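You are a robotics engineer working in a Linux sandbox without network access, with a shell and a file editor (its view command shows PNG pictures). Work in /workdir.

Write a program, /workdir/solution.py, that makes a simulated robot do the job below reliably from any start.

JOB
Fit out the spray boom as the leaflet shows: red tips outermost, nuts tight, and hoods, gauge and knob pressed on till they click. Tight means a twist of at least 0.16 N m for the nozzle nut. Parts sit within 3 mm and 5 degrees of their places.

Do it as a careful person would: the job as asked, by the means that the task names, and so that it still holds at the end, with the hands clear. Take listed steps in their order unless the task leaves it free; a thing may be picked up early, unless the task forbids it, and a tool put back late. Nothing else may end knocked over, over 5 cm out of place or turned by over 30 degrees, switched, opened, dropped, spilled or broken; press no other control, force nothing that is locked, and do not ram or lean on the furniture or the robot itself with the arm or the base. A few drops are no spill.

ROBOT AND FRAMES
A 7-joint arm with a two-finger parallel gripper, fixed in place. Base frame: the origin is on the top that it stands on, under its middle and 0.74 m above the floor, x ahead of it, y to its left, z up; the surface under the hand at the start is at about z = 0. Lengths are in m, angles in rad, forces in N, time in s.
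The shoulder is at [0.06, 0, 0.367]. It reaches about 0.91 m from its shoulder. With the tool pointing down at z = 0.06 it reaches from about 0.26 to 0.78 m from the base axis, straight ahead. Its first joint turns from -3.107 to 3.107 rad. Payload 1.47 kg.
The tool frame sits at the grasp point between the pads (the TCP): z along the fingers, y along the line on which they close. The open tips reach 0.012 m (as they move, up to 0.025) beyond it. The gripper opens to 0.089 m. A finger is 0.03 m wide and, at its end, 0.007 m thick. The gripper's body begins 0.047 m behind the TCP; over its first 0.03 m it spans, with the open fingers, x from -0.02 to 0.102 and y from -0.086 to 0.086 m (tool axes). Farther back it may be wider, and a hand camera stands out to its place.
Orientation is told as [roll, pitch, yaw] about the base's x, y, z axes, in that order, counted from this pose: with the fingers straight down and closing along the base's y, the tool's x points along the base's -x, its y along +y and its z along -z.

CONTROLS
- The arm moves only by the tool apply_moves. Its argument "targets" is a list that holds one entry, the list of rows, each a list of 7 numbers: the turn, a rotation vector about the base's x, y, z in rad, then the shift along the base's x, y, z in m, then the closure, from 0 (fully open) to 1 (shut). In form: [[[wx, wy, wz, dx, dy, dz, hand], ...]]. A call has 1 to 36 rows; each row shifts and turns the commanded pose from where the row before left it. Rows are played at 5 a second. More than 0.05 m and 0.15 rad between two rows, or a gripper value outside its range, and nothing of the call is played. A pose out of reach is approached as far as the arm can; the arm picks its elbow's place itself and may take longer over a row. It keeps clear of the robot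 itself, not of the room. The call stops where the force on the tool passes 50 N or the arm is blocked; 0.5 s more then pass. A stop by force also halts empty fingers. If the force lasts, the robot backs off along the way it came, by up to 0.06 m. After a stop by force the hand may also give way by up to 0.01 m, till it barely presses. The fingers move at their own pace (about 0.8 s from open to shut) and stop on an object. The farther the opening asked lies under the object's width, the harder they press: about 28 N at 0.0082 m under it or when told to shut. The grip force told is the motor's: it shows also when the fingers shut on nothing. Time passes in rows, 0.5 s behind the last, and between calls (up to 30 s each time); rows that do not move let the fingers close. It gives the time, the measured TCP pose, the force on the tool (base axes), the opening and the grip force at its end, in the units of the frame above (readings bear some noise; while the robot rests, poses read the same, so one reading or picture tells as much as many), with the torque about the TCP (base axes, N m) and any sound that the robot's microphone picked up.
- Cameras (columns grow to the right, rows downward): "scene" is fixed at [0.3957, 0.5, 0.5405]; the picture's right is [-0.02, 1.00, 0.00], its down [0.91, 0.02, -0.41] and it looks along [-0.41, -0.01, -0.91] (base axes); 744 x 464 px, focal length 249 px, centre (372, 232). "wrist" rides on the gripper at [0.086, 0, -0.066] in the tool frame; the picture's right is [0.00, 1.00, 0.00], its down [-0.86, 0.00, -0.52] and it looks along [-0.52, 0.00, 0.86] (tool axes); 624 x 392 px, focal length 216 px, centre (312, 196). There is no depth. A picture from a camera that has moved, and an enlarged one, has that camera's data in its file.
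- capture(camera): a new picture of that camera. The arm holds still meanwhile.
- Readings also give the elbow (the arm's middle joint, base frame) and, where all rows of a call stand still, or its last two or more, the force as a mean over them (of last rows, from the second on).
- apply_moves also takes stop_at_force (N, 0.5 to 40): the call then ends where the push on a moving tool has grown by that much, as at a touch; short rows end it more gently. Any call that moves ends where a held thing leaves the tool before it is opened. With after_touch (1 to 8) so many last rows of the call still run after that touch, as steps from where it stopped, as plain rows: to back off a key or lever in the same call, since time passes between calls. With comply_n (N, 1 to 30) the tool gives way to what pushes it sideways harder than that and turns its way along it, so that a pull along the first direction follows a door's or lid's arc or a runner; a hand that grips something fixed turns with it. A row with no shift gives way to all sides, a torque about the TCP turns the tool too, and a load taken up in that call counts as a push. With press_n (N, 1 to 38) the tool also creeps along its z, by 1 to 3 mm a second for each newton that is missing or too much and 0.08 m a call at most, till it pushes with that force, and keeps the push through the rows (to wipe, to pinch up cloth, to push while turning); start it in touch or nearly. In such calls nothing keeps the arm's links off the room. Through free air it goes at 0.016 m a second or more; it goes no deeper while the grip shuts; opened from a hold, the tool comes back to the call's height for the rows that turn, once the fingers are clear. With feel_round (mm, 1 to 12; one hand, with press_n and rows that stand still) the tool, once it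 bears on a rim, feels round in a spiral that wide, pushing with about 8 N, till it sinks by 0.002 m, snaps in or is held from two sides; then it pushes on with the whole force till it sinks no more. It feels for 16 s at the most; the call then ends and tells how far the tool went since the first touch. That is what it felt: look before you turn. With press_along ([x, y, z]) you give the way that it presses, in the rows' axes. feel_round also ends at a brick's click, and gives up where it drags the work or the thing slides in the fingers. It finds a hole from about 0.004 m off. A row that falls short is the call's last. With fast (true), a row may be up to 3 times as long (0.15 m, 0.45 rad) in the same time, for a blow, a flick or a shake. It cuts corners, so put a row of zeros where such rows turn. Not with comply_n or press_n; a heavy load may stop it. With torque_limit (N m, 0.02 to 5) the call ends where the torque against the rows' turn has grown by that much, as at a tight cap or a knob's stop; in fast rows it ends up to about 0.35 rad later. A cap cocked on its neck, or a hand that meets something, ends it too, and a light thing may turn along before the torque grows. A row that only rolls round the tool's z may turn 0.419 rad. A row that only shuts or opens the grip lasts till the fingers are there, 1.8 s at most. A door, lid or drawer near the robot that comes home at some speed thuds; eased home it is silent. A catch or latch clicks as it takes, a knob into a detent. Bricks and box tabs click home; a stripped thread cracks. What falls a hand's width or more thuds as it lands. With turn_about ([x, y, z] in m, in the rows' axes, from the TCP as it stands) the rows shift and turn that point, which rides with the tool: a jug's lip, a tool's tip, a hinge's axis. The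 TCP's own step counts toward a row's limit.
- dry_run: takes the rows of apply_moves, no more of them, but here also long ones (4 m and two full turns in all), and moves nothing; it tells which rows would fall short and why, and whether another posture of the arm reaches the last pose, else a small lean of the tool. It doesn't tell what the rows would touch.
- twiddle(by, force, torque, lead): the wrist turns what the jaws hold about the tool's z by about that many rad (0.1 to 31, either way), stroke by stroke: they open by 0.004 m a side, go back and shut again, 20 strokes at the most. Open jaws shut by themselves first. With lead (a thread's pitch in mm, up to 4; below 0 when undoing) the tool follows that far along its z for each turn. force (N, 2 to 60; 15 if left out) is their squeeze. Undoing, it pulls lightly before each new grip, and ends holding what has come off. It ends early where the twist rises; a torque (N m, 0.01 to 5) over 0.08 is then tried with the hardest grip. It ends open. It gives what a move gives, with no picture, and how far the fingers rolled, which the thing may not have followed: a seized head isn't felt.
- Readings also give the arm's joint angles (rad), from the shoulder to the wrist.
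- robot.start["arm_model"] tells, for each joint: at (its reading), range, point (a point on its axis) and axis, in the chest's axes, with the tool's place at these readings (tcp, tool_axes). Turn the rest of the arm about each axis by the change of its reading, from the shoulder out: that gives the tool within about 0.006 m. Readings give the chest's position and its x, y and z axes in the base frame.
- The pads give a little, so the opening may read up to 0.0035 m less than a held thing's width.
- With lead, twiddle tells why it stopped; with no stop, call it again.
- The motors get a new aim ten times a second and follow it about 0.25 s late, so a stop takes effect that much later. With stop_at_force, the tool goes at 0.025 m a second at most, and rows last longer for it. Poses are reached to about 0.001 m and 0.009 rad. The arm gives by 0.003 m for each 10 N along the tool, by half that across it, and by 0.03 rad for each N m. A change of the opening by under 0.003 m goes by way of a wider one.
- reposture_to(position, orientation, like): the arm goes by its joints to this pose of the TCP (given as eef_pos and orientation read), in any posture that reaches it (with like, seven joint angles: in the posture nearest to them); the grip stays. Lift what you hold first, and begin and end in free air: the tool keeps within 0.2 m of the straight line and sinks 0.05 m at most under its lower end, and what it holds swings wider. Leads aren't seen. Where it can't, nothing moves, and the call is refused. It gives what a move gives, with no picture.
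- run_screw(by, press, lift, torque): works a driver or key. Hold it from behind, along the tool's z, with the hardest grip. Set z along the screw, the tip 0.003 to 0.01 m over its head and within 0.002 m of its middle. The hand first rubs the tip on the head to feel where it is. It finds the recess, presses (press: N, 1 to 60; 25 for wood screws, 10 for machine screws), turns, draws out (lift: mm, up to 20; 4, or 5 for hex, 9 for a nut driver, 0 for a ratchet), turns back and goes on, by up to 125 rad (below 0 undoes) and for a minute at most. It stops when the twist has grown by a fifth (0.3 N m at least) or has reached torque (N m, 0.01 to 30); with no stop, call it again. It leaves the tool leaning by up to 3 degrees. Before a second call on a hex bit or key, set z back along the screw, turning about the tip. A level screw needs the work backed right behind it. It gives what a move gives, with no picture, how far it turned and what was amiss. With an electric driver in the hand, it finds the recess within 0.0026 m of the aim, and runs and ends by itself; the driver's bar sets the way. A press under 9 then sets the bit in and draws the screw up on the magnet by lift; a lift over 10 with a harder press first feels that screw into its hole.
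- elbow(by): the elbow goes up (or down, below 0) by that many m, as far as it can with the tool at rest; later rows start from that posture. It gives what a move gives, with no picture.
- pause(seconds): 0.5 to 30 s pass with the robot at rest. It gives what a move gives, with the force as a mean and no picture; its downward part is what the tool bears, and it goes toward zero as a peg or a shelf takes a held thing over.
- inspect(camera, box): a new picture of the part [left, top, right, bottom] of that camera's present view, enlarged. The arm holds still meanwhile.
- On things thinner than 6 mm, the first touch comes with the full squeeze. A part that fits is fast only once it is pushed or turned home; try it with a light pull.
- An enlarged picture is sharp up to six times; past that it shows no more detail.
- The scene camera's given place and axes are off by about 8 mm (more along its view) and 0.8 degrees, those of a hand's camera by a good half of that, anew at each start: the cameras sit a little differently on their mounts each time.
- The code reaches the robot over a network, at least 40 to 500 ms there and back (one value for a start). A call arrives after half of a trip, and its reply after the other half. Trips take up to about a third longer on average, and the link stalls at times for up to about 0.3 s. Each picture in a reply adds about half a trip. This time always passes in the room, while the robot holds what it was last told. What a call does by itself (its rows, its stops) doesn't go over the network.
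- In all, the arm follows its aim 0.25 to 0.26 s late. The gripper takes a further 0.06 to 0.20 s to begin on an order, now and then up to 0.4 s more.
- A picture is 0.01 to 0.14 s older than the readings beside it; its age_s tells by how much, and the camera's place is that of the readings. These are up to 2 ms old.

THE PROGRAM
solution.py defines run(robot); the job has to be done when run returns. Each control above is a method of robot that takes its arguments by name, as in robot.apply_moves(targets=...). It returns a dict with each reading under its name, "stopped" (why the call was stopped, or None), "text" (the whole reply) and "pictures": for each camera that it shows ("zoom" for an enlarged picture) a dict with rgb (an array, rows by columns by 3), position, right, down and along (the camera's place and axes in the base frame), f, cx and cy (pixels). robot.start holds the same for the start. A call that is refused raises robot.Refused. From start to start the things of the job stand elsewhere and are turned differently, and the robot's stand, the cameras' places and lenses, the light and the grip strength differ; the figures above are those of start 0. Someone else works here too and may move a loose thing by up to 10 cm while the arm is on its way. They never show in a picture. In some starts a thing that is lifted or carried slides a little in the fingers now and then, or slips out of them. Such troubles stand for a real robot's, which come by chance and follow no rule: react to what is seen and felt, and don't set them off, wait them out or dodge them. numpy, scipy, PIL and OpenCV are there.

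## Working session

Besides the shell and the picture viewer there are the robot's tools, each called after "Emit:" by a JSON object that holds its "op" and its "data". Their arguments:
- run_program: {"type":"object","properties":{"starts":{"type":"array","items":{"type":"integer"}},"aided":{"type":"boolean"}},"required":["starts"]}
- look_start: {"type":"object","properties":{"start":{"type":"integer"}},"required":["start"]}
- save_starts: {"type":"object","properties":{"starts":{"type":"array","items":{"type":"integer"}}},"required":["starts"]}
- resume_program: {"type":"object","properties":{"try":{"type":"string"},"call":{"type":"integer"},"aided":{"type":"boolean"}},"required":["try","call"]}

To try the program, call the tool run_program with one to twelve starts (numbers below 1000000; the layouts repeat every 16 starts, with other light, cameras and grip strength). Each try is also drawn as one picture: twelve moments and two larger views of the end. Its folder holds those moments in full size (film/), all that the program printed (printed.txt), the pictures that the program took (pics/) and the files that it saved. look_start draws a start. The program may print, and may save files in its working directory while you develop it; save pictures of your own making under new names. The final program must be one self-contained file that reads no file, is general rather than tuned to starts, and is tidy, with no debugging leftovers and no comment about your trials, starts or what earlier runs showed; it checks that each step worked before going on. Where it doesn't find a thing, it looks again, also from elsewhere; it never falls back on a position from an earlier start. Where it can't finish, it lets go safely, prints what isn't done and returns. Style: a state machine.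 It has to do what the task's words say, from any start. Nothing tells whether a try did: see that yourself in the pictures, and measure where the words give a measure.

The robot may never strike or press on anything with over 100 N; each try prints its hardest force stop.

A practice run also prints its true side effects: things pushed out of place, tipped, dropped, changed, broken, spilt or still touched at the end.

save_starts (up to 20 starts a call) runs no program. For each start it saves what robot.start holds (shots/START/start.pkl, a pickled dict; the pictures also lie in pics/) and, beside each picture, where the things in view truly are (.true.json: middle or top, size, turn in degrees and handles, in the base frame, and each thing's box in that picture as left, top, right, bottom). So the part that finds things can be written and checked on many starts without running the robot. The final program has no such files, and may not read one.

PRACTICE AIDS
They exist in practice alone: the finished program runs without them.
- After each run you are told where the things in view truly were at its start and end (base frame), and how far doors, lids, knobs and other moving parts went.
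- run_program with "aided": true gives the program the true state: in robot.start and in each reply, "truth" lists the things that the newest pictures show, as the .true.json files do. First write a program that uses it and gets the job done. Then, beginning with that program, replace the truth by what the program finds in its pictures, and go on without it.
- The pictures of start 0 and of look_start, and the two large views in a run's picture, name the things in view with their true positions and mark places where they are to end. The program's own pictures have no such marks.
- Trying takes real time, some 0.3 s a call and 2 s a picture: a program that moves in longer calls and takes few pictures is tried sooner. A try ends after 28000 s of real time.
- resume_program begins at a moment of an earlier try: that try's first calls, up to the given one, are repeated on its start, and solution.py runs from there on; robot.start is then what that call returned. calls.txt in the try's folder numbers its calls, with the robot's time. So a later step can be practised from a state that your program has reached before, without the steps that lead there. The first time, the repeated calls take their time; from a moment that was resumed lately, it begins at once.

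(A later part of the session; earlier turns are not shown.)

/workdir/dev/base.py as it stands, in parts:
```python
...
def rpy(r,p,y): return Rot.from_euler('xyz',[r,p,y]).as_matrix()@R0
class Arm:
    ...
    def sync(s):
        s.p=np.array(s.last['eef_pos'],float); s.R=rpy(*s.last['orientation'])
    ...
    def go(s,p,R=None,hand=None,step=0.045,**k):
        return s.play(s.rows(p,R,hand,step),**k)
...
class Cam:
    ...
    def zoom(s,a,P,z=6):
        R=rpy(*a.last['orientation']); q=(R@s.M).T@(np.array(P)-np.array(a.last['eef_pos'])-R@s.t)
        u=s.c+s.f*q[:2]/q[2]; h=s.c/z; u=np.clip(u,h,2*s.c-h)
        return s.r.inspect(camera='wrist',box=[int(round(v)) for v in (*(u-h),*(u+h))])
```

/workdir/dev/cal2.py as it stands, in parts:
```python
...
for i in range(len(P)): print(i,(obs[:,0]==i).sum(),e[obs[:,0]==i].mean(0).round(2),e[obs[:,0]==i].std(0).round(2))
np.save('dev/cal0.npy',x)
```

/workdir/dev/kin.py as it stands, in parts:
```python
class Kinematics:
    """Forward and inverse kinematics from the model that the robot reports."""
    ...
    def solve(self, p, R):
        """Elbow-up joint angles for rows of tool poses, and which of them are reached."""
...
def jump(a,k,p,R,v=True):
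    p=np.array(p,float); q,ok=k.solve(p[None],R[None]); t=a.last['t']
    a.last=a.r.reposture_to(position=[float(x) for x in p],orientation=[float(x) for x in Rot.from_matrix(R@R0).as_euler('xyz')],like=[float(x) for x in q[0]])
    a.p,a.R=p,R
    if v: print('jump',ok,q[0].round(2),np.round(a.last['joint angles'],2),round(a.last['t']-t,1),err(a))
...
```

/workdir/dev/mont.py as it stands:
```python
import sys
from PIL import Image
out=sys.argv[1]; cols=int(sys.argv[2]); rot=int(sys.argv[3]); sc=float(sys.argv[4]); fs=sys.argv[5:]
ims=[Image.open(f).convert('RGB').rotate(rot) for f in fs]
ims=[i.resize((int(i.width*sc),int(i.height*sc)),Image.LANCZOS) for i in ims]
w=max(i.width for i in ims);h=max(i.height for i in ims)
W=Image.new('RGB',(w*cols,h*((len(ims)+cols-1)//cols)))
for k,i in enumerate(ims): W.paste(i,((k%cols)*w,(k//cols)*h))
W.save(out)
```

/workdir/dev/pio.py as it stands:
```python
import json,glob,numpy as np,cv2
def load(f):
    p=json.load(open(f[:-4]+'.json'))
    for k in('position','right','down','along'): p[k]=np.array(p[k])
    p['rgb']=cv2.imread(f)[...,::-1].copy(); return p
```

```bash
cd /workdir; cat >> dev/pio.py <<'EOF'
from scipy.spatial.transform import Rotation as Rot
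np.set_printoptions(suppress=True,linewidth=200)
CAL0=np.load('dev/cal0.npy')[:6]
def proj(p,X,x=CAL0):
    R=Rot.from_matrix(np.stack([p['right'],p['down'],p['along']],1)).as_matrix()
    q=(X-p['position']-R@x[:3])@(R@Rot.from_rotvec(x[3:6]).as_matrix()); return q[...,:2]/q[...,2:]*p['f']+[p['cx']-.5,p['cy']-.5]
def hit(p,u,v,z,x=CAL0):
    R=Rot.from_matrix(np.stack([p['right'],p['down'],p['along']],1)).as_matrix(); o=p['position']+R@x[:3]
    d=R@Rot.from_rotvec(x[3:6]).as_matrix()@[(u+.5-p['cx'])/p['f'],(v+.5-p['cy'])/p['f'],1]; return o+d*(z-o[2])/d[2]
def plane(p,o,e1,e2,r1,r2,s,grid=10,x=CAL0,gamma=1):
    # mm ranges; e1 to the right, e2 up
    a=np.arange(r1[0],r1[1],1/s); b=np.arange(r2[1],r2[0],-1/s); A,B=np.meshgrid(a,b)
    uv=proj(p,np.array(o)+A[...,None]*np.array(e1)/1e3+B[...,None]*np.array(e2)/1e3,x).astype('f')
    im=cv2.remap(p['rgb'],uv[...,0],uv[...,1],cv2.INTER_CUBIC); im=(255*(im/255.)**gamma).astype('u1'); ov=im.copy()
    for t in range(-(-r1[0]//grid)*grid,r1[1],grid):
        u=int((t-r1[0])*s); cv2.line(ov,(u,0),(u,im.shape[0]),(0,255,255))
    for t in range(-(-r2[0]//grid)*grid,r2[1],grid):
        u=int((r2[1]-t)*s); cv2.line(ov,(0,u),(im.shape[1],u),(0,255,255))
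    im=cv2.addWeighted(im,.75,ov,.25,0)
    for t in range(-(-r1[0]//grid)*grid,r1[1],grid): cv2.putText(im,str(t),(int((t-r1[0])*s)+1,10),0,.35,(255,0,255))
    for t in range(-(-r2[0]//grid)*grid,r2[1],grid): cv2.putText(im,str(t),(0,int((r2[1]-t)*s)-1),0,.35,(255,0,255))
    return im
def save(f,im): cv2.imwrite(f,im[...,::-1])
EOF
cat > dev/m1.py <<'EOF'
import sys; sys.path.insert(0,'dev')
from pio import *
R0=np.diag([-1.,1,-1])
Z=[load(f) for f in sorted(glob.glob('runs/007_start6/pics/*zoom.png'))]
poses=[([0.2995,-0.2002,0.2925],2.454),([0.2995,-0.2001,0.292],2.454),([0.2995,-0.2004,0.2916],-2.262),([0.2995,-0.1995,0.292],-2.26)]
ims=[]
for i,(p,(o,y)) in enumerate(zip(Z,poses)):
    R=Rot.from_euler('z',y).as_matrix()@R0
    ims.append(plane(p,o,R[:,0] if i<2 else R[:,1],-R[:,2],(-100,120),(-40,260),1.7,20,np.zeros(6),.6))
save('v/a.png',np.hstack(ims))
Z=[load(f) for f in sorted(glob.glob('runs/007_start0/pics/*zoom.png'))]
ims=[plane(p,o,[1,0,0],[0,1,0],(-25,25),(-25,25),8,5,gamma=.6) for p,o in zip(Z,([0.33,0.07,0.07],[0.33,0.21,0.07],[0.33,0.28,0.06],[0.42,0.28,0.06],[0.33,0.35,0.07],[0.33,0.49,0.07]))]
save('v/b.png',np.vstack([np.hstack(ims[:3]),np.hstack(ims[3:])]))
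EOF
python3 dev/m1.py; P=runs/007_start0/pics; F=($(ls $P/*zoom.png)); python3 dev/mont.py v/c.png 2 0 1 ${F[@]:6:4}
```

```text
(no output)
```

View /workdir/v/a.png

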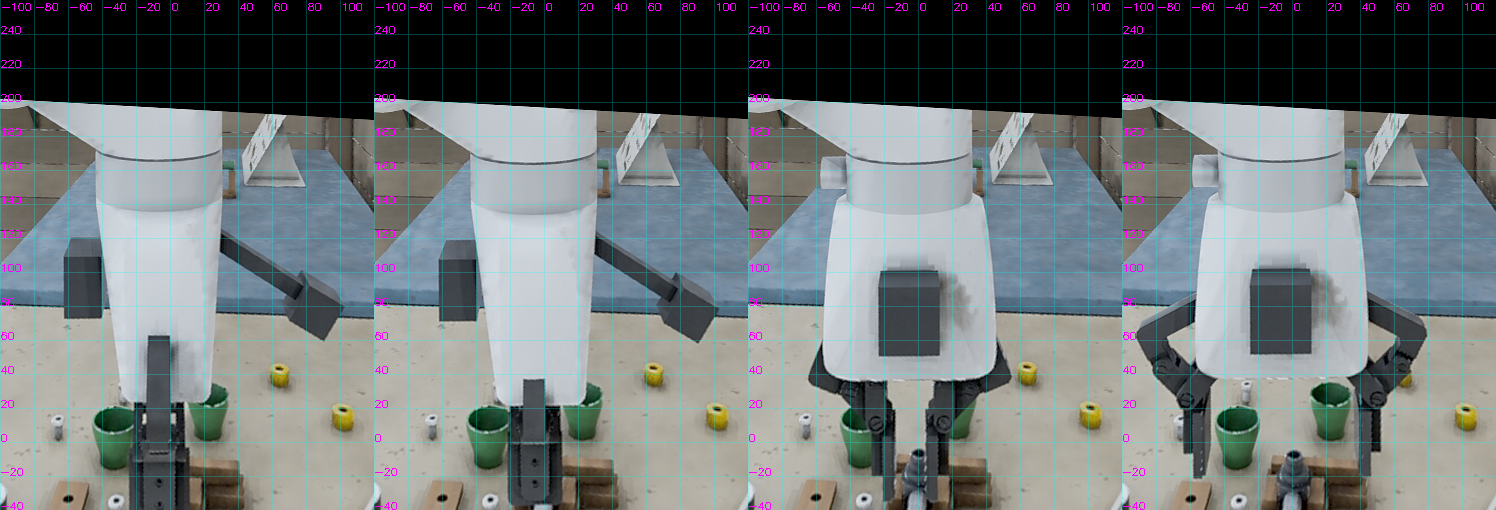

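View /workdir/v/b.png

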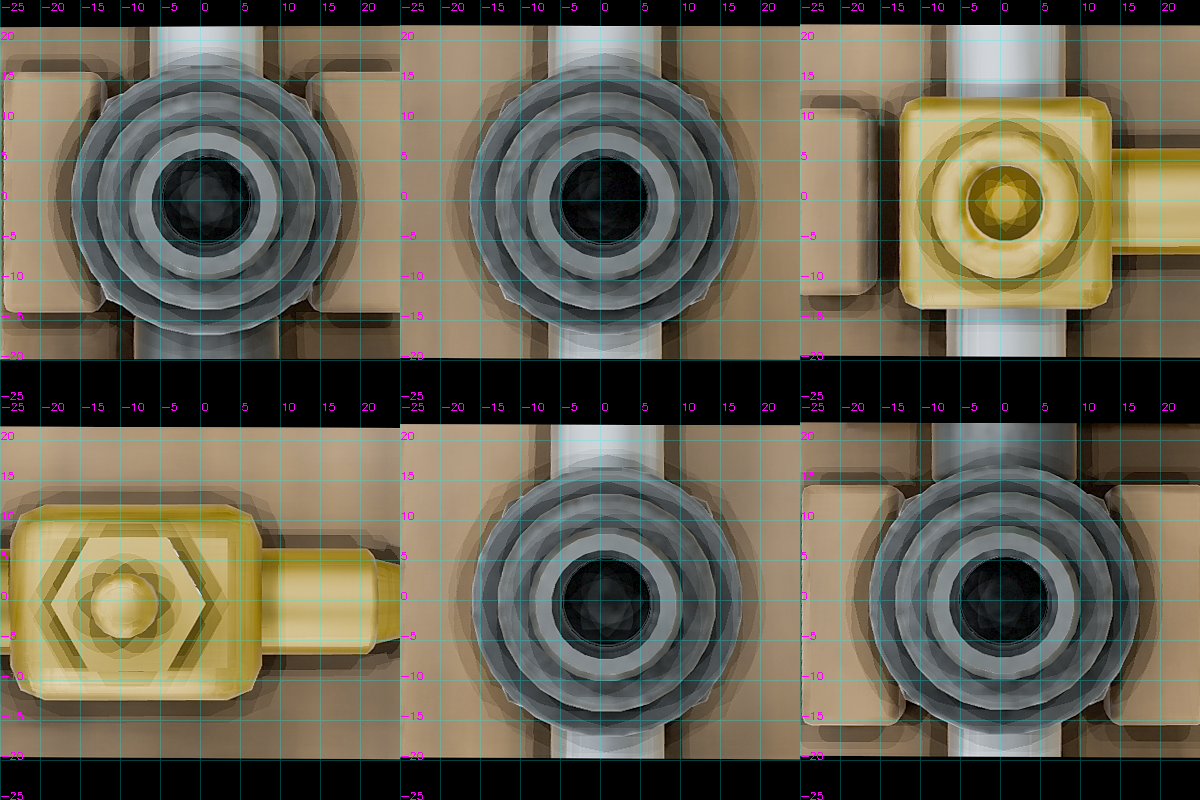

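View /workdir/v/c.png

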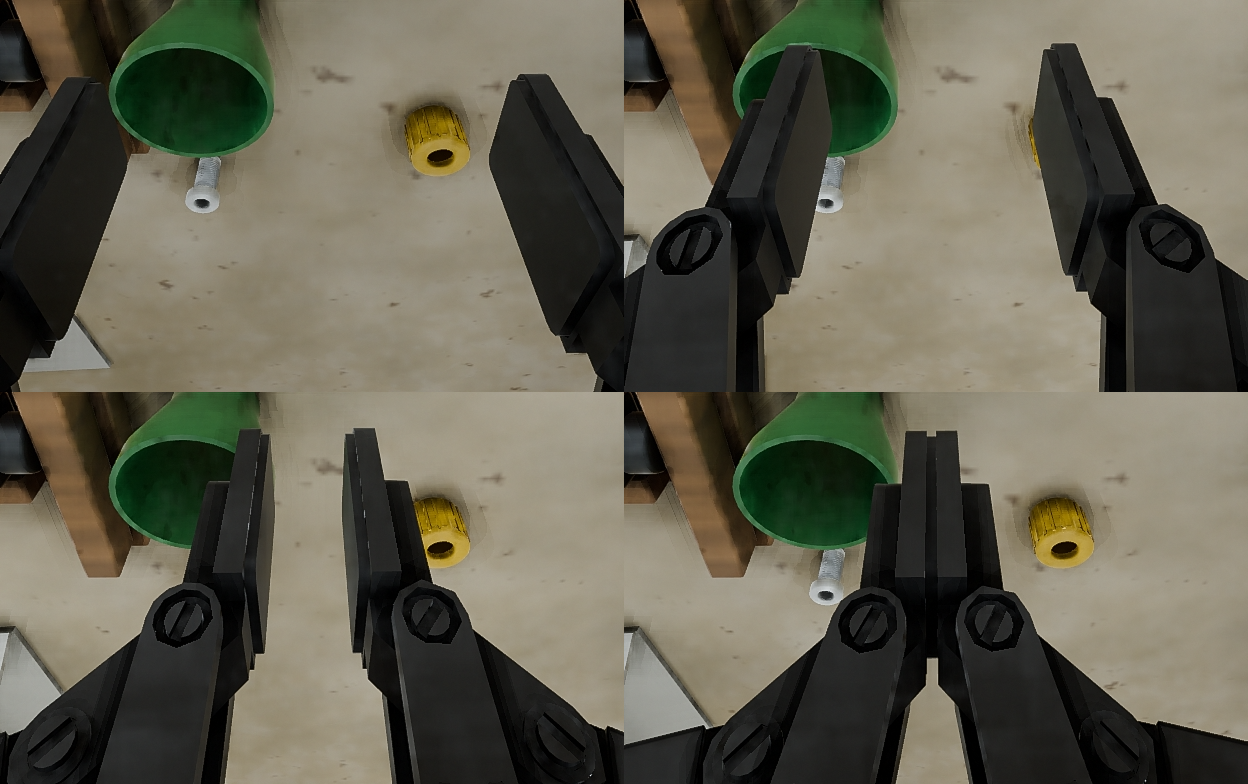

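```bash
cd /workdir; cat > dev/m2.py <<'EOF'
import sys; sys.path.insert(0,'dev')
from pio import *
L=lambda n: load(f'runs/005_start0/pics/{n:03d}_zoom.png')
S={'tip':[(3.1,0),(3.1,5),(8,5),(8,7.5),(5.5,7.5),(5.5,17),(3.8,20),(1.5,20)],
'str':[(5.4,0),(5.4,20),(8.3,20),(8.3,24),(7.5,25),(3.7,25)],
'nut':[(14,0),(14,19.5),(12.5,21),(6.2,21)],
'hood':[(18.5,0),(18.5,12),(28,42),(28,50),(25.5,50)],
'gauge':[(4.6,0),(4.6,10),(7,10),(20.5,20),(20.5,35),(19,36)],
'knob':[(7.5,0),(7.5,11),(17.5,11),(17.5,19),(4,20)],
'noz':[(18.5,45),(18.5,47),(14.5,47),(14.5,54),(9.5,56),(9.5,70),(8.5,72),(6.2,72)],
'tee':[(9.5,45),(9.5,55),(8.5,57),(5,57)],
'val':[(9.5,44),(9.5,56),(4,56),(4,66),(3,68)]}
ims=[]
for n,o,k,z0,s in [(11,[.2772,.463,0],'tip',-5,10),(22,[.275,.221,0],'tip',-5,10),(13,[.434,.567,0],'str',-5,10),(23,[.276,.353,0],'str',-5,10),(14,[.407,.682,0],'nut',-5,10),(12,[.337,.58,0],'hood',-10,5),(20,[.273,.132,0],'gauge',-4,8),(21,[.451,-.045,0],'knob',-5,8),(15,[.3305,.49,0],'noz',35,8),(26,[.3305,.35,0],'noz',35,8),(24,[.3305,.28,0],'tee',30,10),(25,[.4105,.2795,0],'val',35,10)]:
    p=L(n); d=np.array(o)-p['position']; e=np.cross(d,[0,0,1]); e/=np.linalg.norm(e)
    p['rgb']=(255*(p['rgb']/255.)**.6).astype('u1')
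    t=np.linspace(0,2*np.pi,40)
    for r,z in S[k]:
        for u in proj(p,np.array(o)+np.stack([r*np.cos(t),r*np.sin(t),0*t+z],1)/1e3): cv2.circle(p['rgb'],tuple(int(v) for v in u*16),8,(255,0,255),-1,cv2.LINE_AA,4)
    w=200//s
    ims.append(plane(p,o,e,[0,0,1],(-w,w),(z0,z0+2*w),s,5))
save('v/a.png',np.vstack([np.hstack(ims[i:i+4]) for i in (0,4,8)]))
EOF
python3 dev/m2.py
```

```text
(no output)
```

View /workdir/v/a.png

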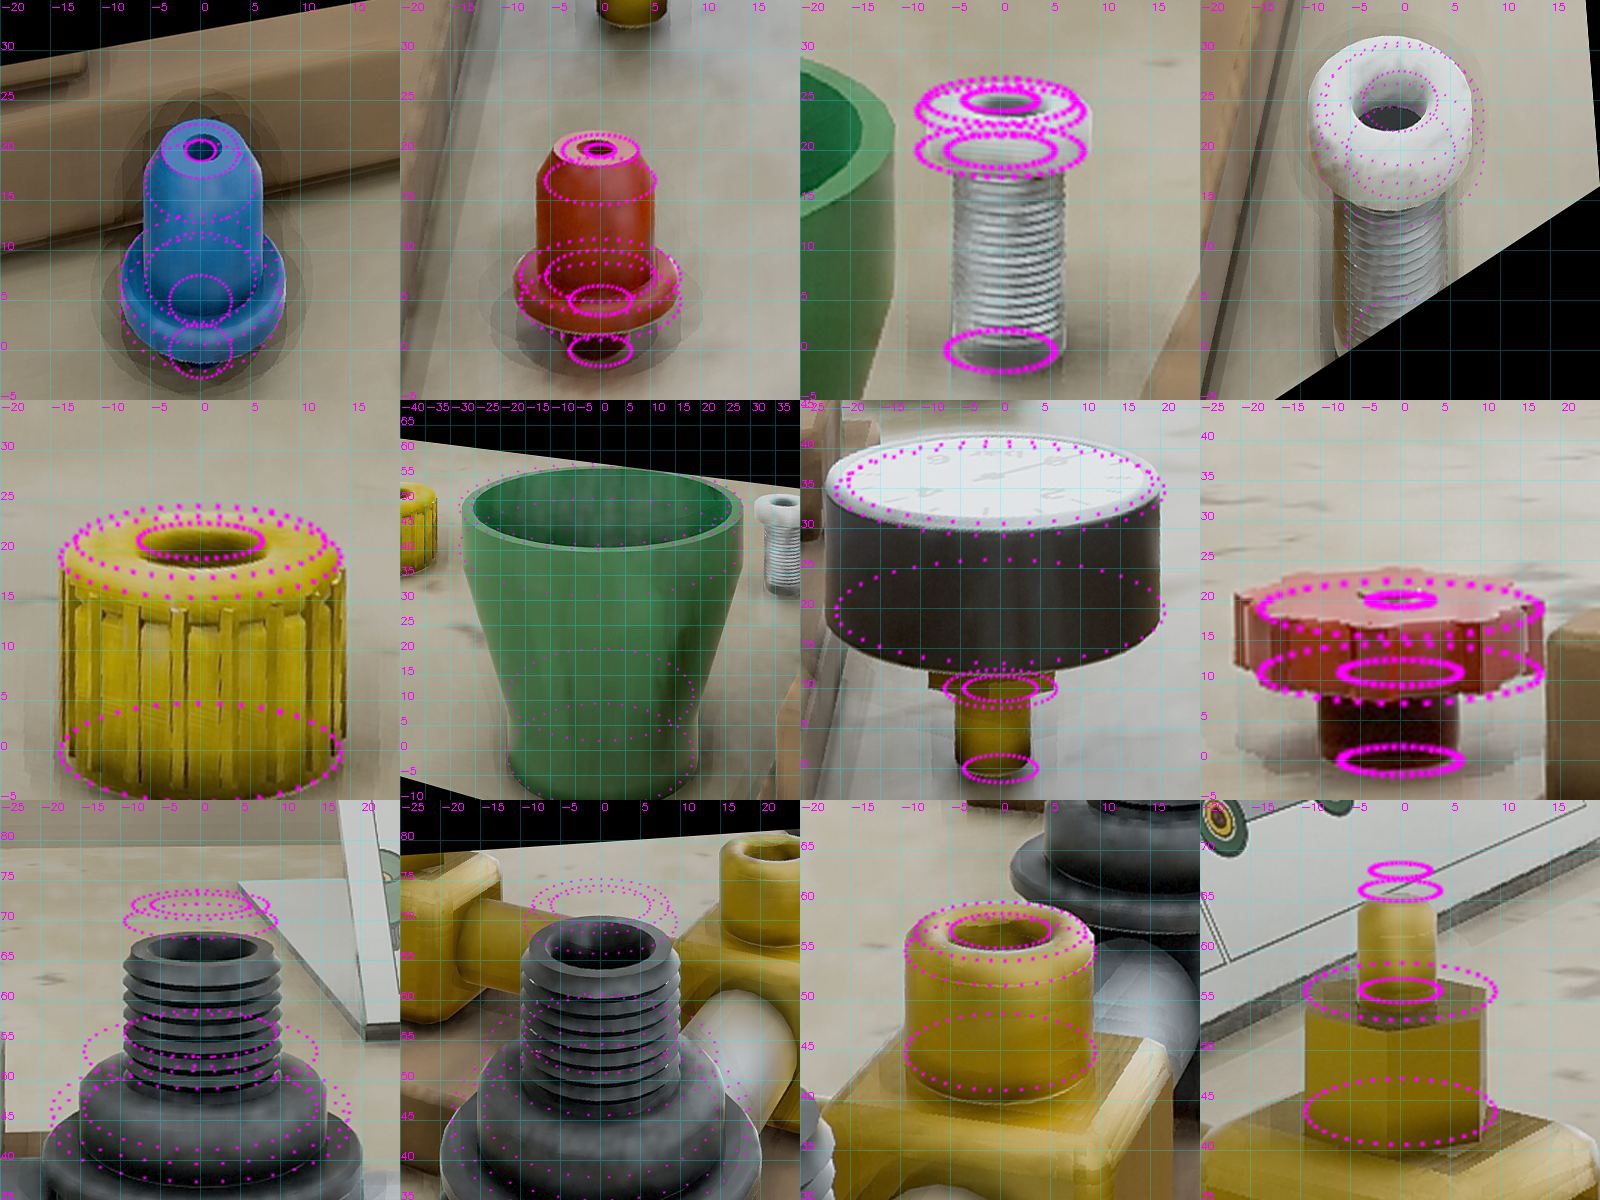

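```bash
cd /workdir
cat > dev/m3.py <<'EOF'
import sys; sys.path.insert(0,'dev')
from pio import *
W=[load(f) for f in sorted(glob.glob('runs/007_start0/pics/*wrist.png'))][1:]
o=np.array([.3305,.28,0])
a=plane(W[0],o+[0,0,.012],[1,0,0],[0,1,0],(-150,100),(-270,-140),3,10,gamma=.7)
b=plane(W[3],o+[0,0,.012],[1,0,0],[0,1,0],(-60,190),(-65,65),3,10,gamma=.7)
p=load('runs/005_start0/pics/010_wrist.png')
c=plane(p,o+[-.030,0,0],[0,-1,0],[0,0,1],(-270,-20),(-20,80),3,10,gamma=.7)
p=load('runs/005_start0/pics/019_wrist.png')
d=plane(p,o+[0,.016,0],[1,0,0],[0,0,1],(-60,440),(-20,180),1.5,20,gamma=.7)
save('v/a.png',np.vstack([np.hstack([a,b]),np.hstack([c,d])]))
def tri(*obs):
    A=0;B=0
    for f,u,v in obs:
        p=load(f); a=hit(p,u,v,0); d=hit(p,u,v,.1)-a; d/=np.linalg.norm(d); M=np.eye(3)-np.outer(d,d); A=A+M; B=B+M@a
    return np.linalg.solve(A,B).round(4)
f1,f2,f3='runs/004_start0/pics/002_wrist.png','runs/005_start0/pics/010_wrist.png','runs/005_start0/pics/019_wrist.png'
r=lambda f,u,v:(f,623-u,391-v)
print(tri(r(f1,183,668-392),r(f2,349,232),r(f3,140,307)),tri(r(f1,457,648-392),r(f2,578,224),r(f3,343,216)),tri(r(f2,335,96),r(f3,63,52)),tri(r(f2,513,98),r(f3,301,124)))
print(hit(load(f3),623-87,391-263,0),hit(load(f2),623-331,391-211,0))
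EOF
python3 dev/m3.py
```

```text
[0.5036 0.4397 0.0031] [0.5372 0.0213 0.0056] [0.6278 0.4533 0.255 ] [0.5631 0.1429 0.2225]
[0.69101121 0.45610801 0.        ] [0.6856533  0.45519359 0.        ]
```

View /workdir/v/a.png

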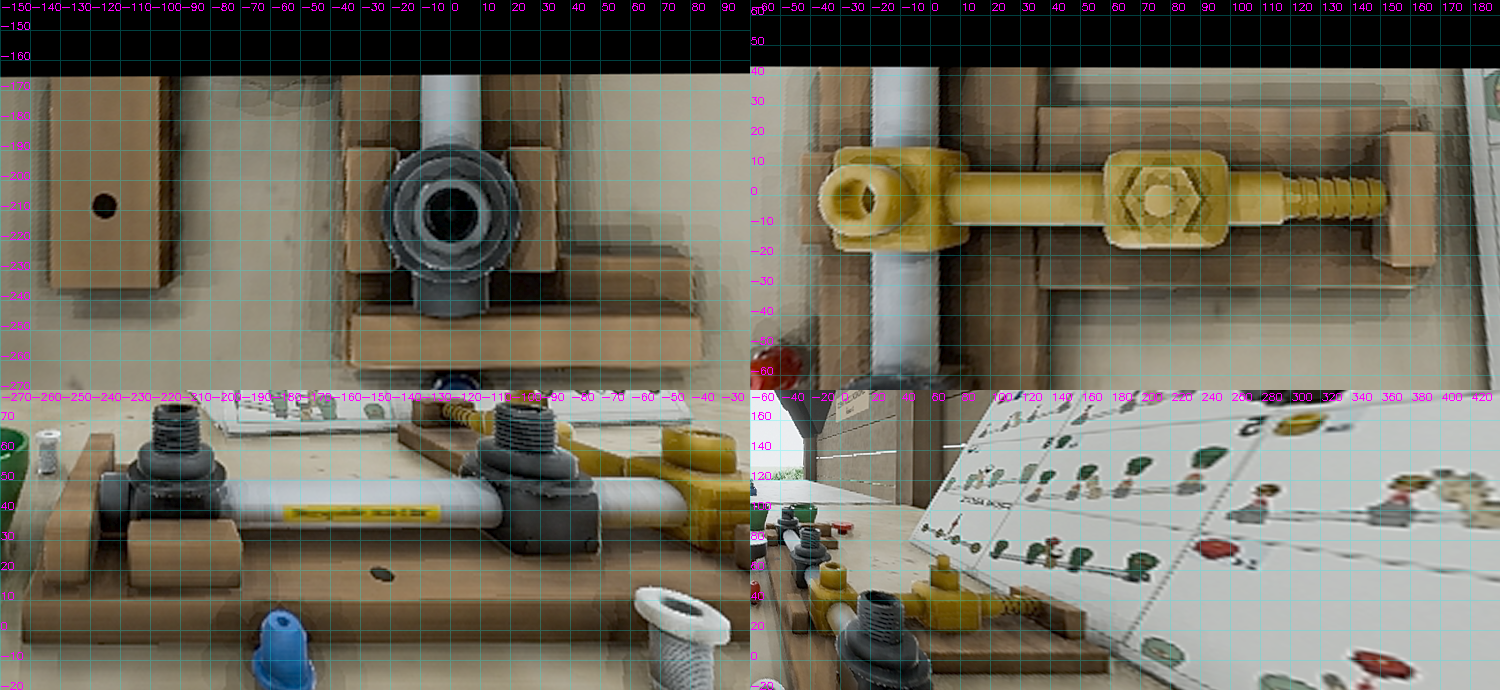

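```bash
cd /workdir
cat >> dev/kin.py <<'EOF'
def reach(g): return 0.012+np.sqrt(.055**2-(g/2-.009)**2)-.042
def short(r):
    return ' | '.join(l for l in r['text'].split('\n') if not l.startswith(('chest','elbow','pictures','joint')))
def tru(robot,name,near):
    r=robot.inspect(camera='wrist',box=[250,200,374,278]); t=[x for x in r.get('truth',[]) if name in x['name']]
    if t: x=min(t,key=lambda x:np.linalg.norm(np.array(x['centre'][:2])-near[:2])); print('  TRUE',x['name'],x['centre'],x['tilt'],x['yaw'])
def trim(a):
    goal=a.p.copy()
    for i in range(3):
        e=goal-a.last['eef_pos']
        if np.linalg.norm(e[:2])<.0003: break
        a.go(a.p+e*[1,1,0]*.8)
    print('  trim',i,((goal-a.last['eef_pos'])*1000).round(1))
EOF
cat > dev/e5.py <<'EOF'
def run(robot):
    a=Arm(robot); c=Cam(robot); k=Kinematics(robot.start)
    N=np.array([.3307,.3498])
    def do(name,xy,w,zf,yaw,seat,zs,yaw2=-1.5708):
        R=rpy(0,0,yaw); z=zf+reach(w); print('=====',name)
        jump(a,k,[*xy,.15],R,False); a.go([*xy,z+.02],hand=1-(w+.014)/.0888,step=.02); a.go([*xy,z],step=.01)
        r=a.go(a.p,hand=1-(w-.006)/.0888); print(short(r))
        r=a.go([*xy,.16],step=.02); print(short(r)); tru(robot,name,a.p)
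        R=rpy(0,0,yaw2); jump(a,k,[*seat,.16],R,False); return z+zs
    def rel(name,w):
        r=a.go(a.p,hand=1-(w+.012)/.0888); print(short(r)); a.go(a.p+[0,0,.025],step=.01); tru(robot,name,a.p)
    def push(name,ztop,F):
        a.go([*a.p[:2],ztop+.0244+.008],hand=1,step=.003); a.go(a.p)
        r=a.go(a.p-[0,0,.016],step=.002,stop_at_force=F); print('push',short(r)); a.sync()
        a.go(a.p+[0,0,.01]); a.go(a.p,hand=.5); tru(robot,name,a.p)
    z=do('strainer',[.156,.345],.0166,.018,-1.57,N,.047)
    a.go([*N,z+.024],step=.02); trim(a); tru(robot,'strainer',a.p)
    r=a.go([*a.p[:2],z-.003],step=.002,stop_at_force=4); print(z,short(r)); a.sync(); rel('strainer',.0166); push('strainer',.072,8); a.go([*N,.16])
    z=do('blue',[.277,.463],.0118,.009,0,N,.0665)
    a.go([*N,z+.010],step=.02); trim(a); tru(robot,'blue',a.p)
    r=a.go([*a.p[:2],z-.004],step=.002,stop_at_force=4); print(z,short(r)); a.sync(); rel('blue',.0118); push('blue',.0865,8); a.go([*N,.16])
    z=do('nut',[.154,.701],.028,.006,-1.0,N,.057)
    a.go([*N,z+.034],step=.02); trim(a); tru(robot,'nut',a.p)
    r=a.go([*a.p[:2],z-.004],step=.002,stop_at_force=4); print(z,short(r)); a.sync(); tru(robot,'nut',a.p)
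    for i in range(3):
        r=a.last=robot.twiddle(by=20,force=15,torque=0.2,lead=2); print(short(r)); a.sync(); tru(robot,'nut',a.p)
        if 'twist' in r['text']: break
    a.go(a.p,hand=.5); a.go([*N,.16])
    z=do('hood',[.112,.426],.056,.034,-1.0,N,.041)
    a.go([*N,z+.05],step=.02); trim(a); tru(robot,'hood',a.p)
    r=a.go([*a.p[:2],z-.01],step=.003,stop_at_force=25); print(z,short(r)); a.sync(); rel('hood',.056); a.go([*N,.16])
    T=np.array([.3305,.2797])
    z=do('gauge',[.273,.132],.0414,.020,0,T,.0465)
    a.go([*T,z+.015],step=.02); trim(a); tru(robot,'gauge',a.p)
    r=a.go([*a.p[:2],z-.01],step=.002,stop_at_force=25); print(z,short(r)); a.sync(); rel('gauge',.0414); a.go([*T,.16])
    T=np.array([.4103,.2795])
    z=do('knob',[.451,-.045],.036,.010,-1.57,T,.055)
    a.go([*T,z+.015],step=.02); trim(a); tru(robot,'knob',a.p)
    r=a.go([*a.p[:2],z-.01],step=.002,stop_at_force=25); print(z,short(r)); a.sync(); rel('knob',.038); a.go([*T,.16])
EOF
cat dev/base.py dev/kin.py dev/e5.py > solution.py
```

```text
(no output)
```

Emit:
{"op": "run_program", "data": {"starts": [0], "aided": true}}

```text
start 0: the program ran to its end; ended at 233 s after 115 calls; force stops 0; side effects: none; picture: runs/008_start0/film.png
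truly, at the start (base frame, m): gauze strainer middle [0.434, 0.567, 0.013], turned -162.0 degrees; red spray tip middle [0.09, 0.33, 0.01], turned 85.0 degrees; gauze strainer middle [0.188, 0.746, 0.013], turned 49.0 degrees; blue spray tip middle [0.277, 0.463, 0.01], turned 63.0 degrees; gauze strainer middle [0.276, 0.353, 0.013], turned -41.0 degrees; gauze strainer middle [0.156, 0.345, 0.013], turned -23.0 degrees; red spray tip middle [0.275, 0.221, 0.01], turned 106.0 degrees; nozzle nut middle [0.407, 0.682, 0.011], turned -34.0 degrees; drift hood middle [0.337, 0.58, 0.025], turned 124.0 degrees; nozzle nut middle [0.154, 0.701, 0.011], turned -168.0 degrees; drift hood middle [0.112, 0.426, 0.025], turned 133.0 degrees; nozzle nut middle [0.266, -0.221, 0.011], turned 39.0 degrees; drift hood middle [0.378, -0.055, 0.025], turned -90.0 degrees; nozzle nut middle [0.224, -0.165, 0.011], turned -175.0 degrees; drift hood middle [0.289, -0.083, 0.025], turned -106.0 degrees; pressure gauge middle [0.273, 0.132, 0.018], turned -2.0 degrees
truly, at the end (base frame, m): gauze strainer middle [0.434, 0.567, 0.013], turned -162.0 degrees; red spray tip middle [0.09, 0.33, 0.01], turned 85.0 degrees; gauze strainer middle [0.188, 0.746, 0.013], turned 49.0 degrees; blue spray tip middle [0.331, 0.349, 0.077], turned -28.0 degrees; gauze strainer middle [0.276, 0.353, 0.013], turned -41.0 degrees; red spray tip middle [0.275, 0.221, 0.01], turned 106.0 degrees; nozzle nut middle [0.407, 0.682, 0.011], turned -34.0 degrees; drift hood middle [0.337, 0.58, 0.025], turned 124.0 degrees; nozzle nut middle [0.33, 0.349, 0.068], turned 76.0 degrees; drift hood middle [0.33, 0.349, 0.068], turned 103.0 degrees; nozzle nut middle [0.266, -0.221, 0.011], turned 39.0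 degrees; drift hood middle [0.378, -0.055, 0.025], turned -90.0 degrees; drift hood middle [0.289, -0.083, 0.025], turned -106.0 degrees; pressure gauge middle [0.33, 0.279, 0.064], turned -90.0 degrees; tap knob middle [0.41, 0.279, 0.065], turned 103.0 degrees; boom pipe middle [0.393, 0.279, 0.041], turned -90.0 degrees
129] 0 133.0
  trim 2 [-0.6  0.7 -0.6]
  TRUE drift hood [0.332, 0.349, 0.116] 0 101.0
0.09661395160225576 t: 183.4 | eef_pos: [0.3308, 0.3508, 0.0909] | orientation: [0.0, 0.004, -1.571] | force: [-4.0, -0.5, 10.3] | wrist_torque: [0.02, 0.06, -0.12] | finger_gap: 0.0541 | gripper_force: 12.3 | heard: snap
t: 185.1 | eef_pos: [0.3306, 0.3507, 0.0908] | orientation: [0.0, 0.004, -1.571] | force: [-0.5, -0.1, -0.2] | mean force: [0.21, 0.56, 0.29] | wrist_torque: [-0.01, 0.0, 0.0] | finger_gap: 0.0684 | gripper_force: 0.1
  TRUE drift hood [0.331, 0.349, 0.068] 0 103.0
===== gauge
t: 195.0 | eef_pos: [0.2733, 0.132, 0.0439] | orientation: [0.002, 0.0, -0.001] | force: [-0.1, 0.3, -0.1] | mean force: [-0.06, -0.02, 0.2] | wrist_torque: [-0.01, 0.03, 0.04] | finger_gap: 0.0411 | gripper_force: 13.8
t: 196.9 | eef_pos: [0.2718, 0.1314, 0.1607] | orientation: [0.002, 0.0, -0.001] | force: [0.2, 0.5, -0.6] | wrist_torque: [-0.02, -0.06, 0.01] | finger_gap: 0.0411 | gripper_force: 13.6
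  TRUE pressure gauge [0.272, 0.132, 0.135] 0 -2.0
  trim 1 [-0.3  0.   0.4]
  TRUE pressure gauge [0.331, 0.28, 0.076] 0 -91.0
0.09024113880445779 t: 205.5 | eef_pos: [0.3306, 0.2811, 0.0859] | orientation: [0.002, 0.0, -1.573] | force: [-3.7, -1.0, 12.8] | wrist_torque: [-0.05, 0.08, -0.04] | finger_gap: 0.0404 | gripper_force: 13.9 | heard: snap
t: 207.4 | eef_pos: [0.3305, 0.2811, 0.0856] | orientation: [0.002, 0.0, -1.574] | force: [-0.3, -0.3, -0.3] | mean force: [0.17, -0.02, 0.11] | wrist_torque: [0.01, -0.01, 0.04] | finger_gap: 0.0536 | gripper_force: 0.1
  TRUE pressure gauge [0.33, 0.279, 0.064] 0 -90.0
===== knob
t: 217.9 | eef_pos: [0.4512, -0.0454, 0.0343] | orientation: [0.002, 0.0, -1.573] | force: [-0.3, 0.6, 0.4] | mean force: [-0.08, -0.06, -0.04] | wrist_torque: [-0.02, -0.04, 0.0] | finger_gap: 0.0358 | gripper_force: 16.5
t: 219.9 | eef_pos: [0.451, -0.0456, 0.1614] | orientation: [0.002, 0.0, -1.573] | force: [0.1, 0.5, -0.8] | wrist_torque: [0.0, 0.02, 0.01] | finger_gap: 0.0358 | gripper_force: 16.7
  trim 2 [-0.2  0.2  0.4]
0.08925863986500215 t: 229.2 | eef_pos: [0.4105, 0.2796, 0.0854] | orientation: [0.0, 0.0, -1.571] | force: [-4.8, -2.6, 15.2] | wrist_torque: [-0.02, 0.14, 0.03] | finger_gap: 0.0358 | gripper_force: 15.9 | heard: snap
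t: 230.8 | eef_pos: [0.4104, 0.2796, 0.0852] | orientation: [0.002, 0.0, -1.573] | force: [0.4, 0.4, -0.5] | mean force: [0.29, -0.03, 0.32] | wrist_torque: [0.04, -0.01, 0.04] | finger_gap: 0.0494 | gripper_force: 0.1
```

```bash
cd /workdir; sed -e 's/| orientation: [^|]*//' -e 's/| wrist_torque: [^|]*//' -e 's/the force on the tool changed by as much as was asked; the commanded pose now lies on the row.s line, as far along as the tool got/F/' runs/008_start0/printed.txt
```

```text
===== strainer
t: 6.3 | eef_pos: [0.1555, 0.3446, 0.043] | force: [-0.3, 1.1, -0.3] | mean force: [0.22, -0.26, 0.24] | finger_gap: 0.0152 | gripper_force: 13.8
t: 8.2 | eef_pos: [0.1561, 0.3444, 0.1602] | force: [-0.3, 0.5, 0.2] | finger_gap: 0.0152 | gripper_force: 14.4
  TRUE gauze strainer [0.156, 0.345, 0.13] 1 -23.0
  trim 2 [-1.1  0.4 -0.7]
  TRUE gauze strainer [0.331, 0.35, 0.084] 1 -23.0
0.08999554527414015 t: 18.6 | eef_pos: [0.3306, 0.3499, 0.0923] | force: [0.7, 0.5, 1.1] | finger_gap: 0.0152 | gripper_force: 14.2 | stopped in row 14: F
t: 19.8 | eef_pos: [0.3319, 0.3499, 0.0921] | force: [0.1, 0.4, 0.0] | mean force: [-0.02, 0.08, 0.14] | finger_gap: 0.0287 | gripper_force: 0.1
  TRUE gauze strainer [0.33, 0.35, 0.06] 0 -22.0
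push t: 26.0 | eef_pos: [0.3316, 0.35, 0.0963] | force: [0.1, 0.5, 0.6] | finger_gap: 0.0 | gripper_force: 21.9 | stopped in row 8: F
  TRUE gauze strainer [0.331, 0.35, 0.06] 0 -22.0
===== blue
t: 36.0 | eef_pos: [0.2772, 0.4638, 0.0342] | force: [-0.2, 0.1, -0.4] | mean force: [0.15, -0.09, 0.09] | finger_gap: 0.0116 | gripper_force: 16.8
t: 38.1 | eef_pos: [0.2768, 0.463, 0.1598] | force: [-0.1, 0.4, -0.4] | finger_gap: 0.0116 | gripper_force: 16.2
  TRUE blue spray tip [0.278, 0.463, 0.136] 1 62.0
  trim 2 [ 0.2 -0.5  0.1]
  TRUE blue spray tip [0.33, 0.35, 0.087] 0 -27.0
0.10041256686770343 t: 46.7 | eef_pos: [0.3308, 0.3501, 0.101] | force: [-0.1, -0.8, 0.6] | finger_gap: 0.0116 | gripper_force: 16.1 | stopped in row 7: F
t: 47.8 | eef_pos: [0.3308, 0.3501, 0.1009] | force: [0.7, -0.9, 0.1] | mean force: [-0.08, 0.03, 0.03] | finger_gap: 0.0238 | gripper_force: 0.1
  TRUE blue spray tip [0.331, 0.35, 0.077] 0 -27.0
push t: 53.4 | eef_pos: [0.3312, 0.3508, 0.1115] | force: [0.3, 0.4, 0.1] | finger_gap: 0.0003 | gripper_force: 22.4 | stopped in row 7: F
  TRUE blue spray tip [0.331, 0.35, 0.077] 0 -28.0
===== nut
t: 64.2 | eef_pos: [0.1537, 0.7007, 0.0304] | force: [-0.7, 0.1, 0.5] | mean force: [0.08, -0.03, -0.07] | finger_gap: 0.0274 | gripper_force: 14.0
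t: 66.3 | eef_pos: [0.154, 0.7002, 0.1595] | force: [0.9, 0.4, -0.1] | finger_gap: 0.0274 | gripper_force: 14.1
  TRUE nozzle nut [0.154, 0.701, 0.141] 0 -168.0
  trim 2 [ 0.2 -0.1 -0.5]
  TRUE nozzle nut [0.331, 0.35, 0.102] 0 160.0
0.08777225575051661 t: 76.8 | eef_pos: [0.3302, 0.3497, 0.0944] | force: [-0.4, 0.0, -0.3] | finger_gap: 0.0274 | gripper_force: 14.1 | stopped in row 16: F
  TRUE nozzle nut [0.33, 0.35, 0.075] 0 160.0
t: 139.6 | eef_pos: [0.3303, 0.3491, 0.0889] | force: [0.2, -0.5, 0.1] | mean force: [0.01, -0.22, -0.05] | finger_gap: 0.0414 | gripper_force: 0.0 | fingers rolled: 19.897 | strokes: 7
  TRUE nozzle nut [0.33, 0.349, 0.068] 0 104.0
t: 160.5 | eef_pos: [0.3301, 0.349, 0.0885] | force: [-0.2, 0.8, 0.6] | mean force: [-0.01, -0.12, 0.12] | finger_gap: 0.0414 | gripper_force: 0.1 | fingers rolled: 0.367 | strokes: 2 | stopped: the twist at the wrist rose to the torque asked for
  TRUE nozzle nut [0.33, 0.349, 0.068] 0 75.0
===== hood
t: 170.1 | eef_pos: [0.1114, 0.4268, 0.0557] | force: [0.0, 0.4, -0.2] | mean force: [0.02, 0.05, 0.15] | finger_gap: 0.0549 | gripper_force: 13.8
t: 172.0 | eef_pos: [0.1123, 0.426, 0.16] | force: [-0.1, 0.9, -0.5] | finger_gap: 0.0549 | gripper_force: 13.8
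  TRUE drift hood [0.113, 0.426, 0.129] 0 133.0
  trim 2 [-0.6  0.7 -0.6]
  TRUE drift hood [0.332, 0.349, 0.116] 0 101.0
0.09661395160225576 t: 183.4 | eef_pos: [0.3308, 0.3508, 0.0909] | force: [-4.0, -0.5, 10.3] | finger_gap: 0.0541 | gripper_force: 12.3 | heard: snap
t: 185.1 | eef_pos: [0.3306, 0.3507, 0.0908] | force: [-0.5, -0.1, -0.2] | mean force: [0.21, 0.56, 0.29] | finger_gap: 0.0684 | gripper_force: 0.1
  TRUE drift hood [0.331, 0.349, 0.068] 0 103.0
===== gauge
t: 195.0 | eef_pos: [0.2733, 0.132, 0.0439] | force: [-0.1, 0.3, -0.1] | mean force: [-0.06, -0.02, 0.2] | finger_gap: 0.0411 | gripper_force: 13.8
t: 196.9 | eef_pos: [0.2718, 0.1314, 0.1607] | force: [0.2, 0.5, -0.6] | finger_gap: 0.0411 | gripper_force: 13.6
  TRUE pressure gauge [0.272, 0.132, 0.135] 0 -2.0
  trim 1 [-0.3  0.   0.4]
  TRUE pressure gauge [0.331, 0.28, 0.076] 0 -91.0
0.09024113880445779 t: 205.5 | eef_pos: [0.3306, 0.2811, 0.0859] | force: [-3.7, -1.0, 12.8] | finger_gap: 0.0404 | gripper_force: 13.9 | heard: snap
t: 207.4 | eef_pos: [0.3305, 0.2811, 0.0856] | force: [-0.3, -0.3, -0.3] | mean force: [0.17, -0.02, 0.11] | finger_gap: 0.0536 | gripper_force: 0.1
  TRUE pressure gauge [0.33, 0.279, 0.064] 0 -90.0
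===== knob
t: 217.9 | eef_pos: [0.4512, -0.0454, 0.0343] | force: [-0.3, 0.6, 0.4] | mean force: [-0.08, -0.06, -0.04] | finger_gap: 0.0358 | gripper_force: 16.5
t: 219.9 | eef_pos: [0.451, -0.0456, 0.1614] | force: [0.1, 0.5, -0.8] | finger_gap: 0.0358 | gripper_force: 16.7
  trim 2 [-0.2  0.2  0.4]
0.08925863986500215 t: 229.2 | eef_pos: [0.4105, 0.2796, 0.0854] | force: [-4.8, -2.6, 15.2] | finger_gap: 0.0358 | gripper_force: 15.9 | heard: snap
t: 230.8 | eef_pos: [0.4104, 0.2796, 0.0852] | force: [0.4, 0.4, -0.5] | mean force: [0.29, -0.03, 0.32] | finger_gap: 0.0494 | gripper_force: 0.1
```

```bash
cd /workdir; P=runs/008_start0/pics; F=($(ls $P/*zoom.png)); echo ${#F[@]}; python3 dev/mont.py v/a.png 4 0 0.6 ${F[1]} ${F[3]} ${F[5]} ${F[7]} ${F[9]} ${F[12]} ${F[14]} ${F[15]} ${F[17]} ${F[18]} ${F[20]} ${F[21]}
```

```text
22
```

View /workdir/v/a.png

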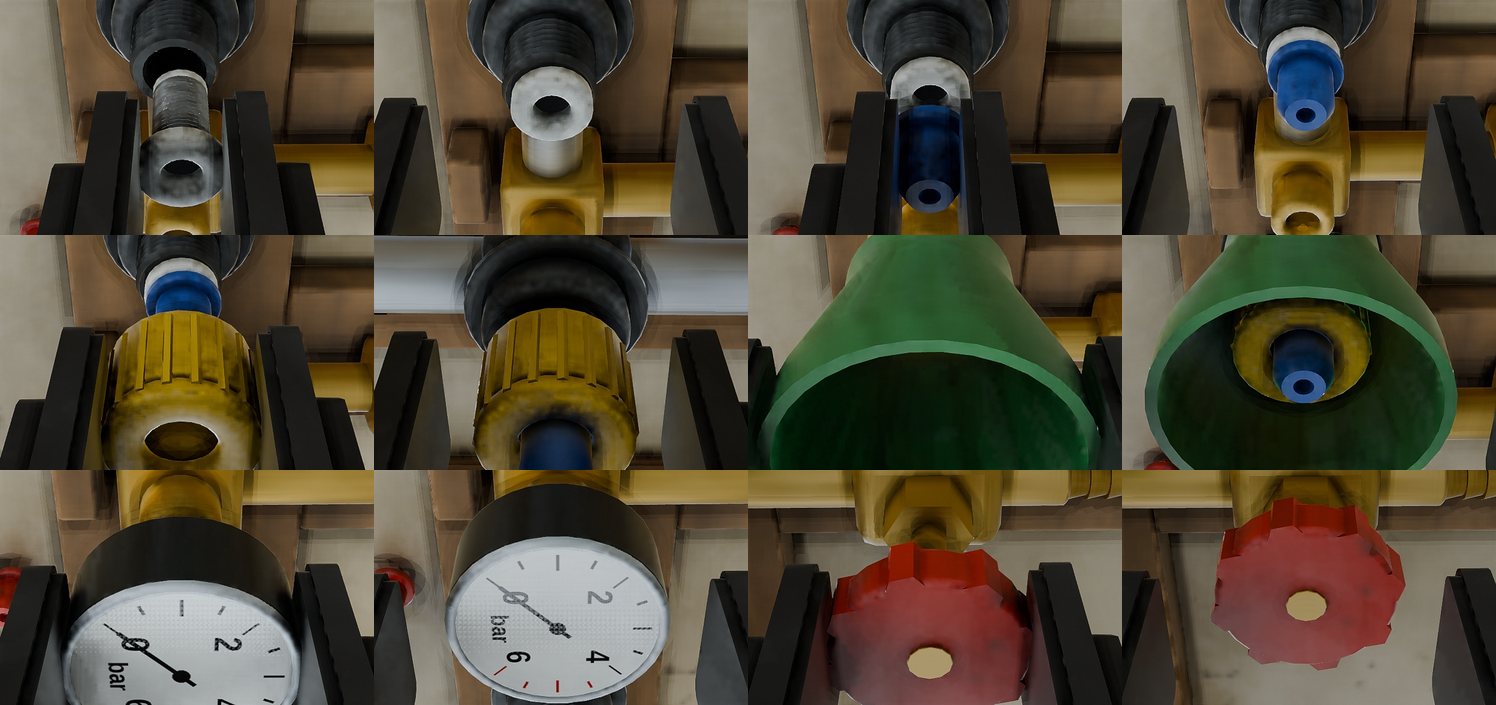

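```bash
cd /workdir
grep -n "twiddle" runs/008_start0/calls.txt
cat > dev/e6.py <<'EOF'
def run(robot):
    a=Arm(robot)
    for tq in (0.25,0.32,0.42):
        r=a.last=robot.twiddle(by=3,force=15,torque=tq,lead=2); print(tq,short(r),list(r.keys())[-6:],r['stopped']); a.sync(); tru(robot,'nut',a.p)
EOF
cat dev/base.py dev/kin.py dev/e6.py > solution.py
```

```text
61:61 139.6 s twiddle
63:63 160.5 s twiddle
```

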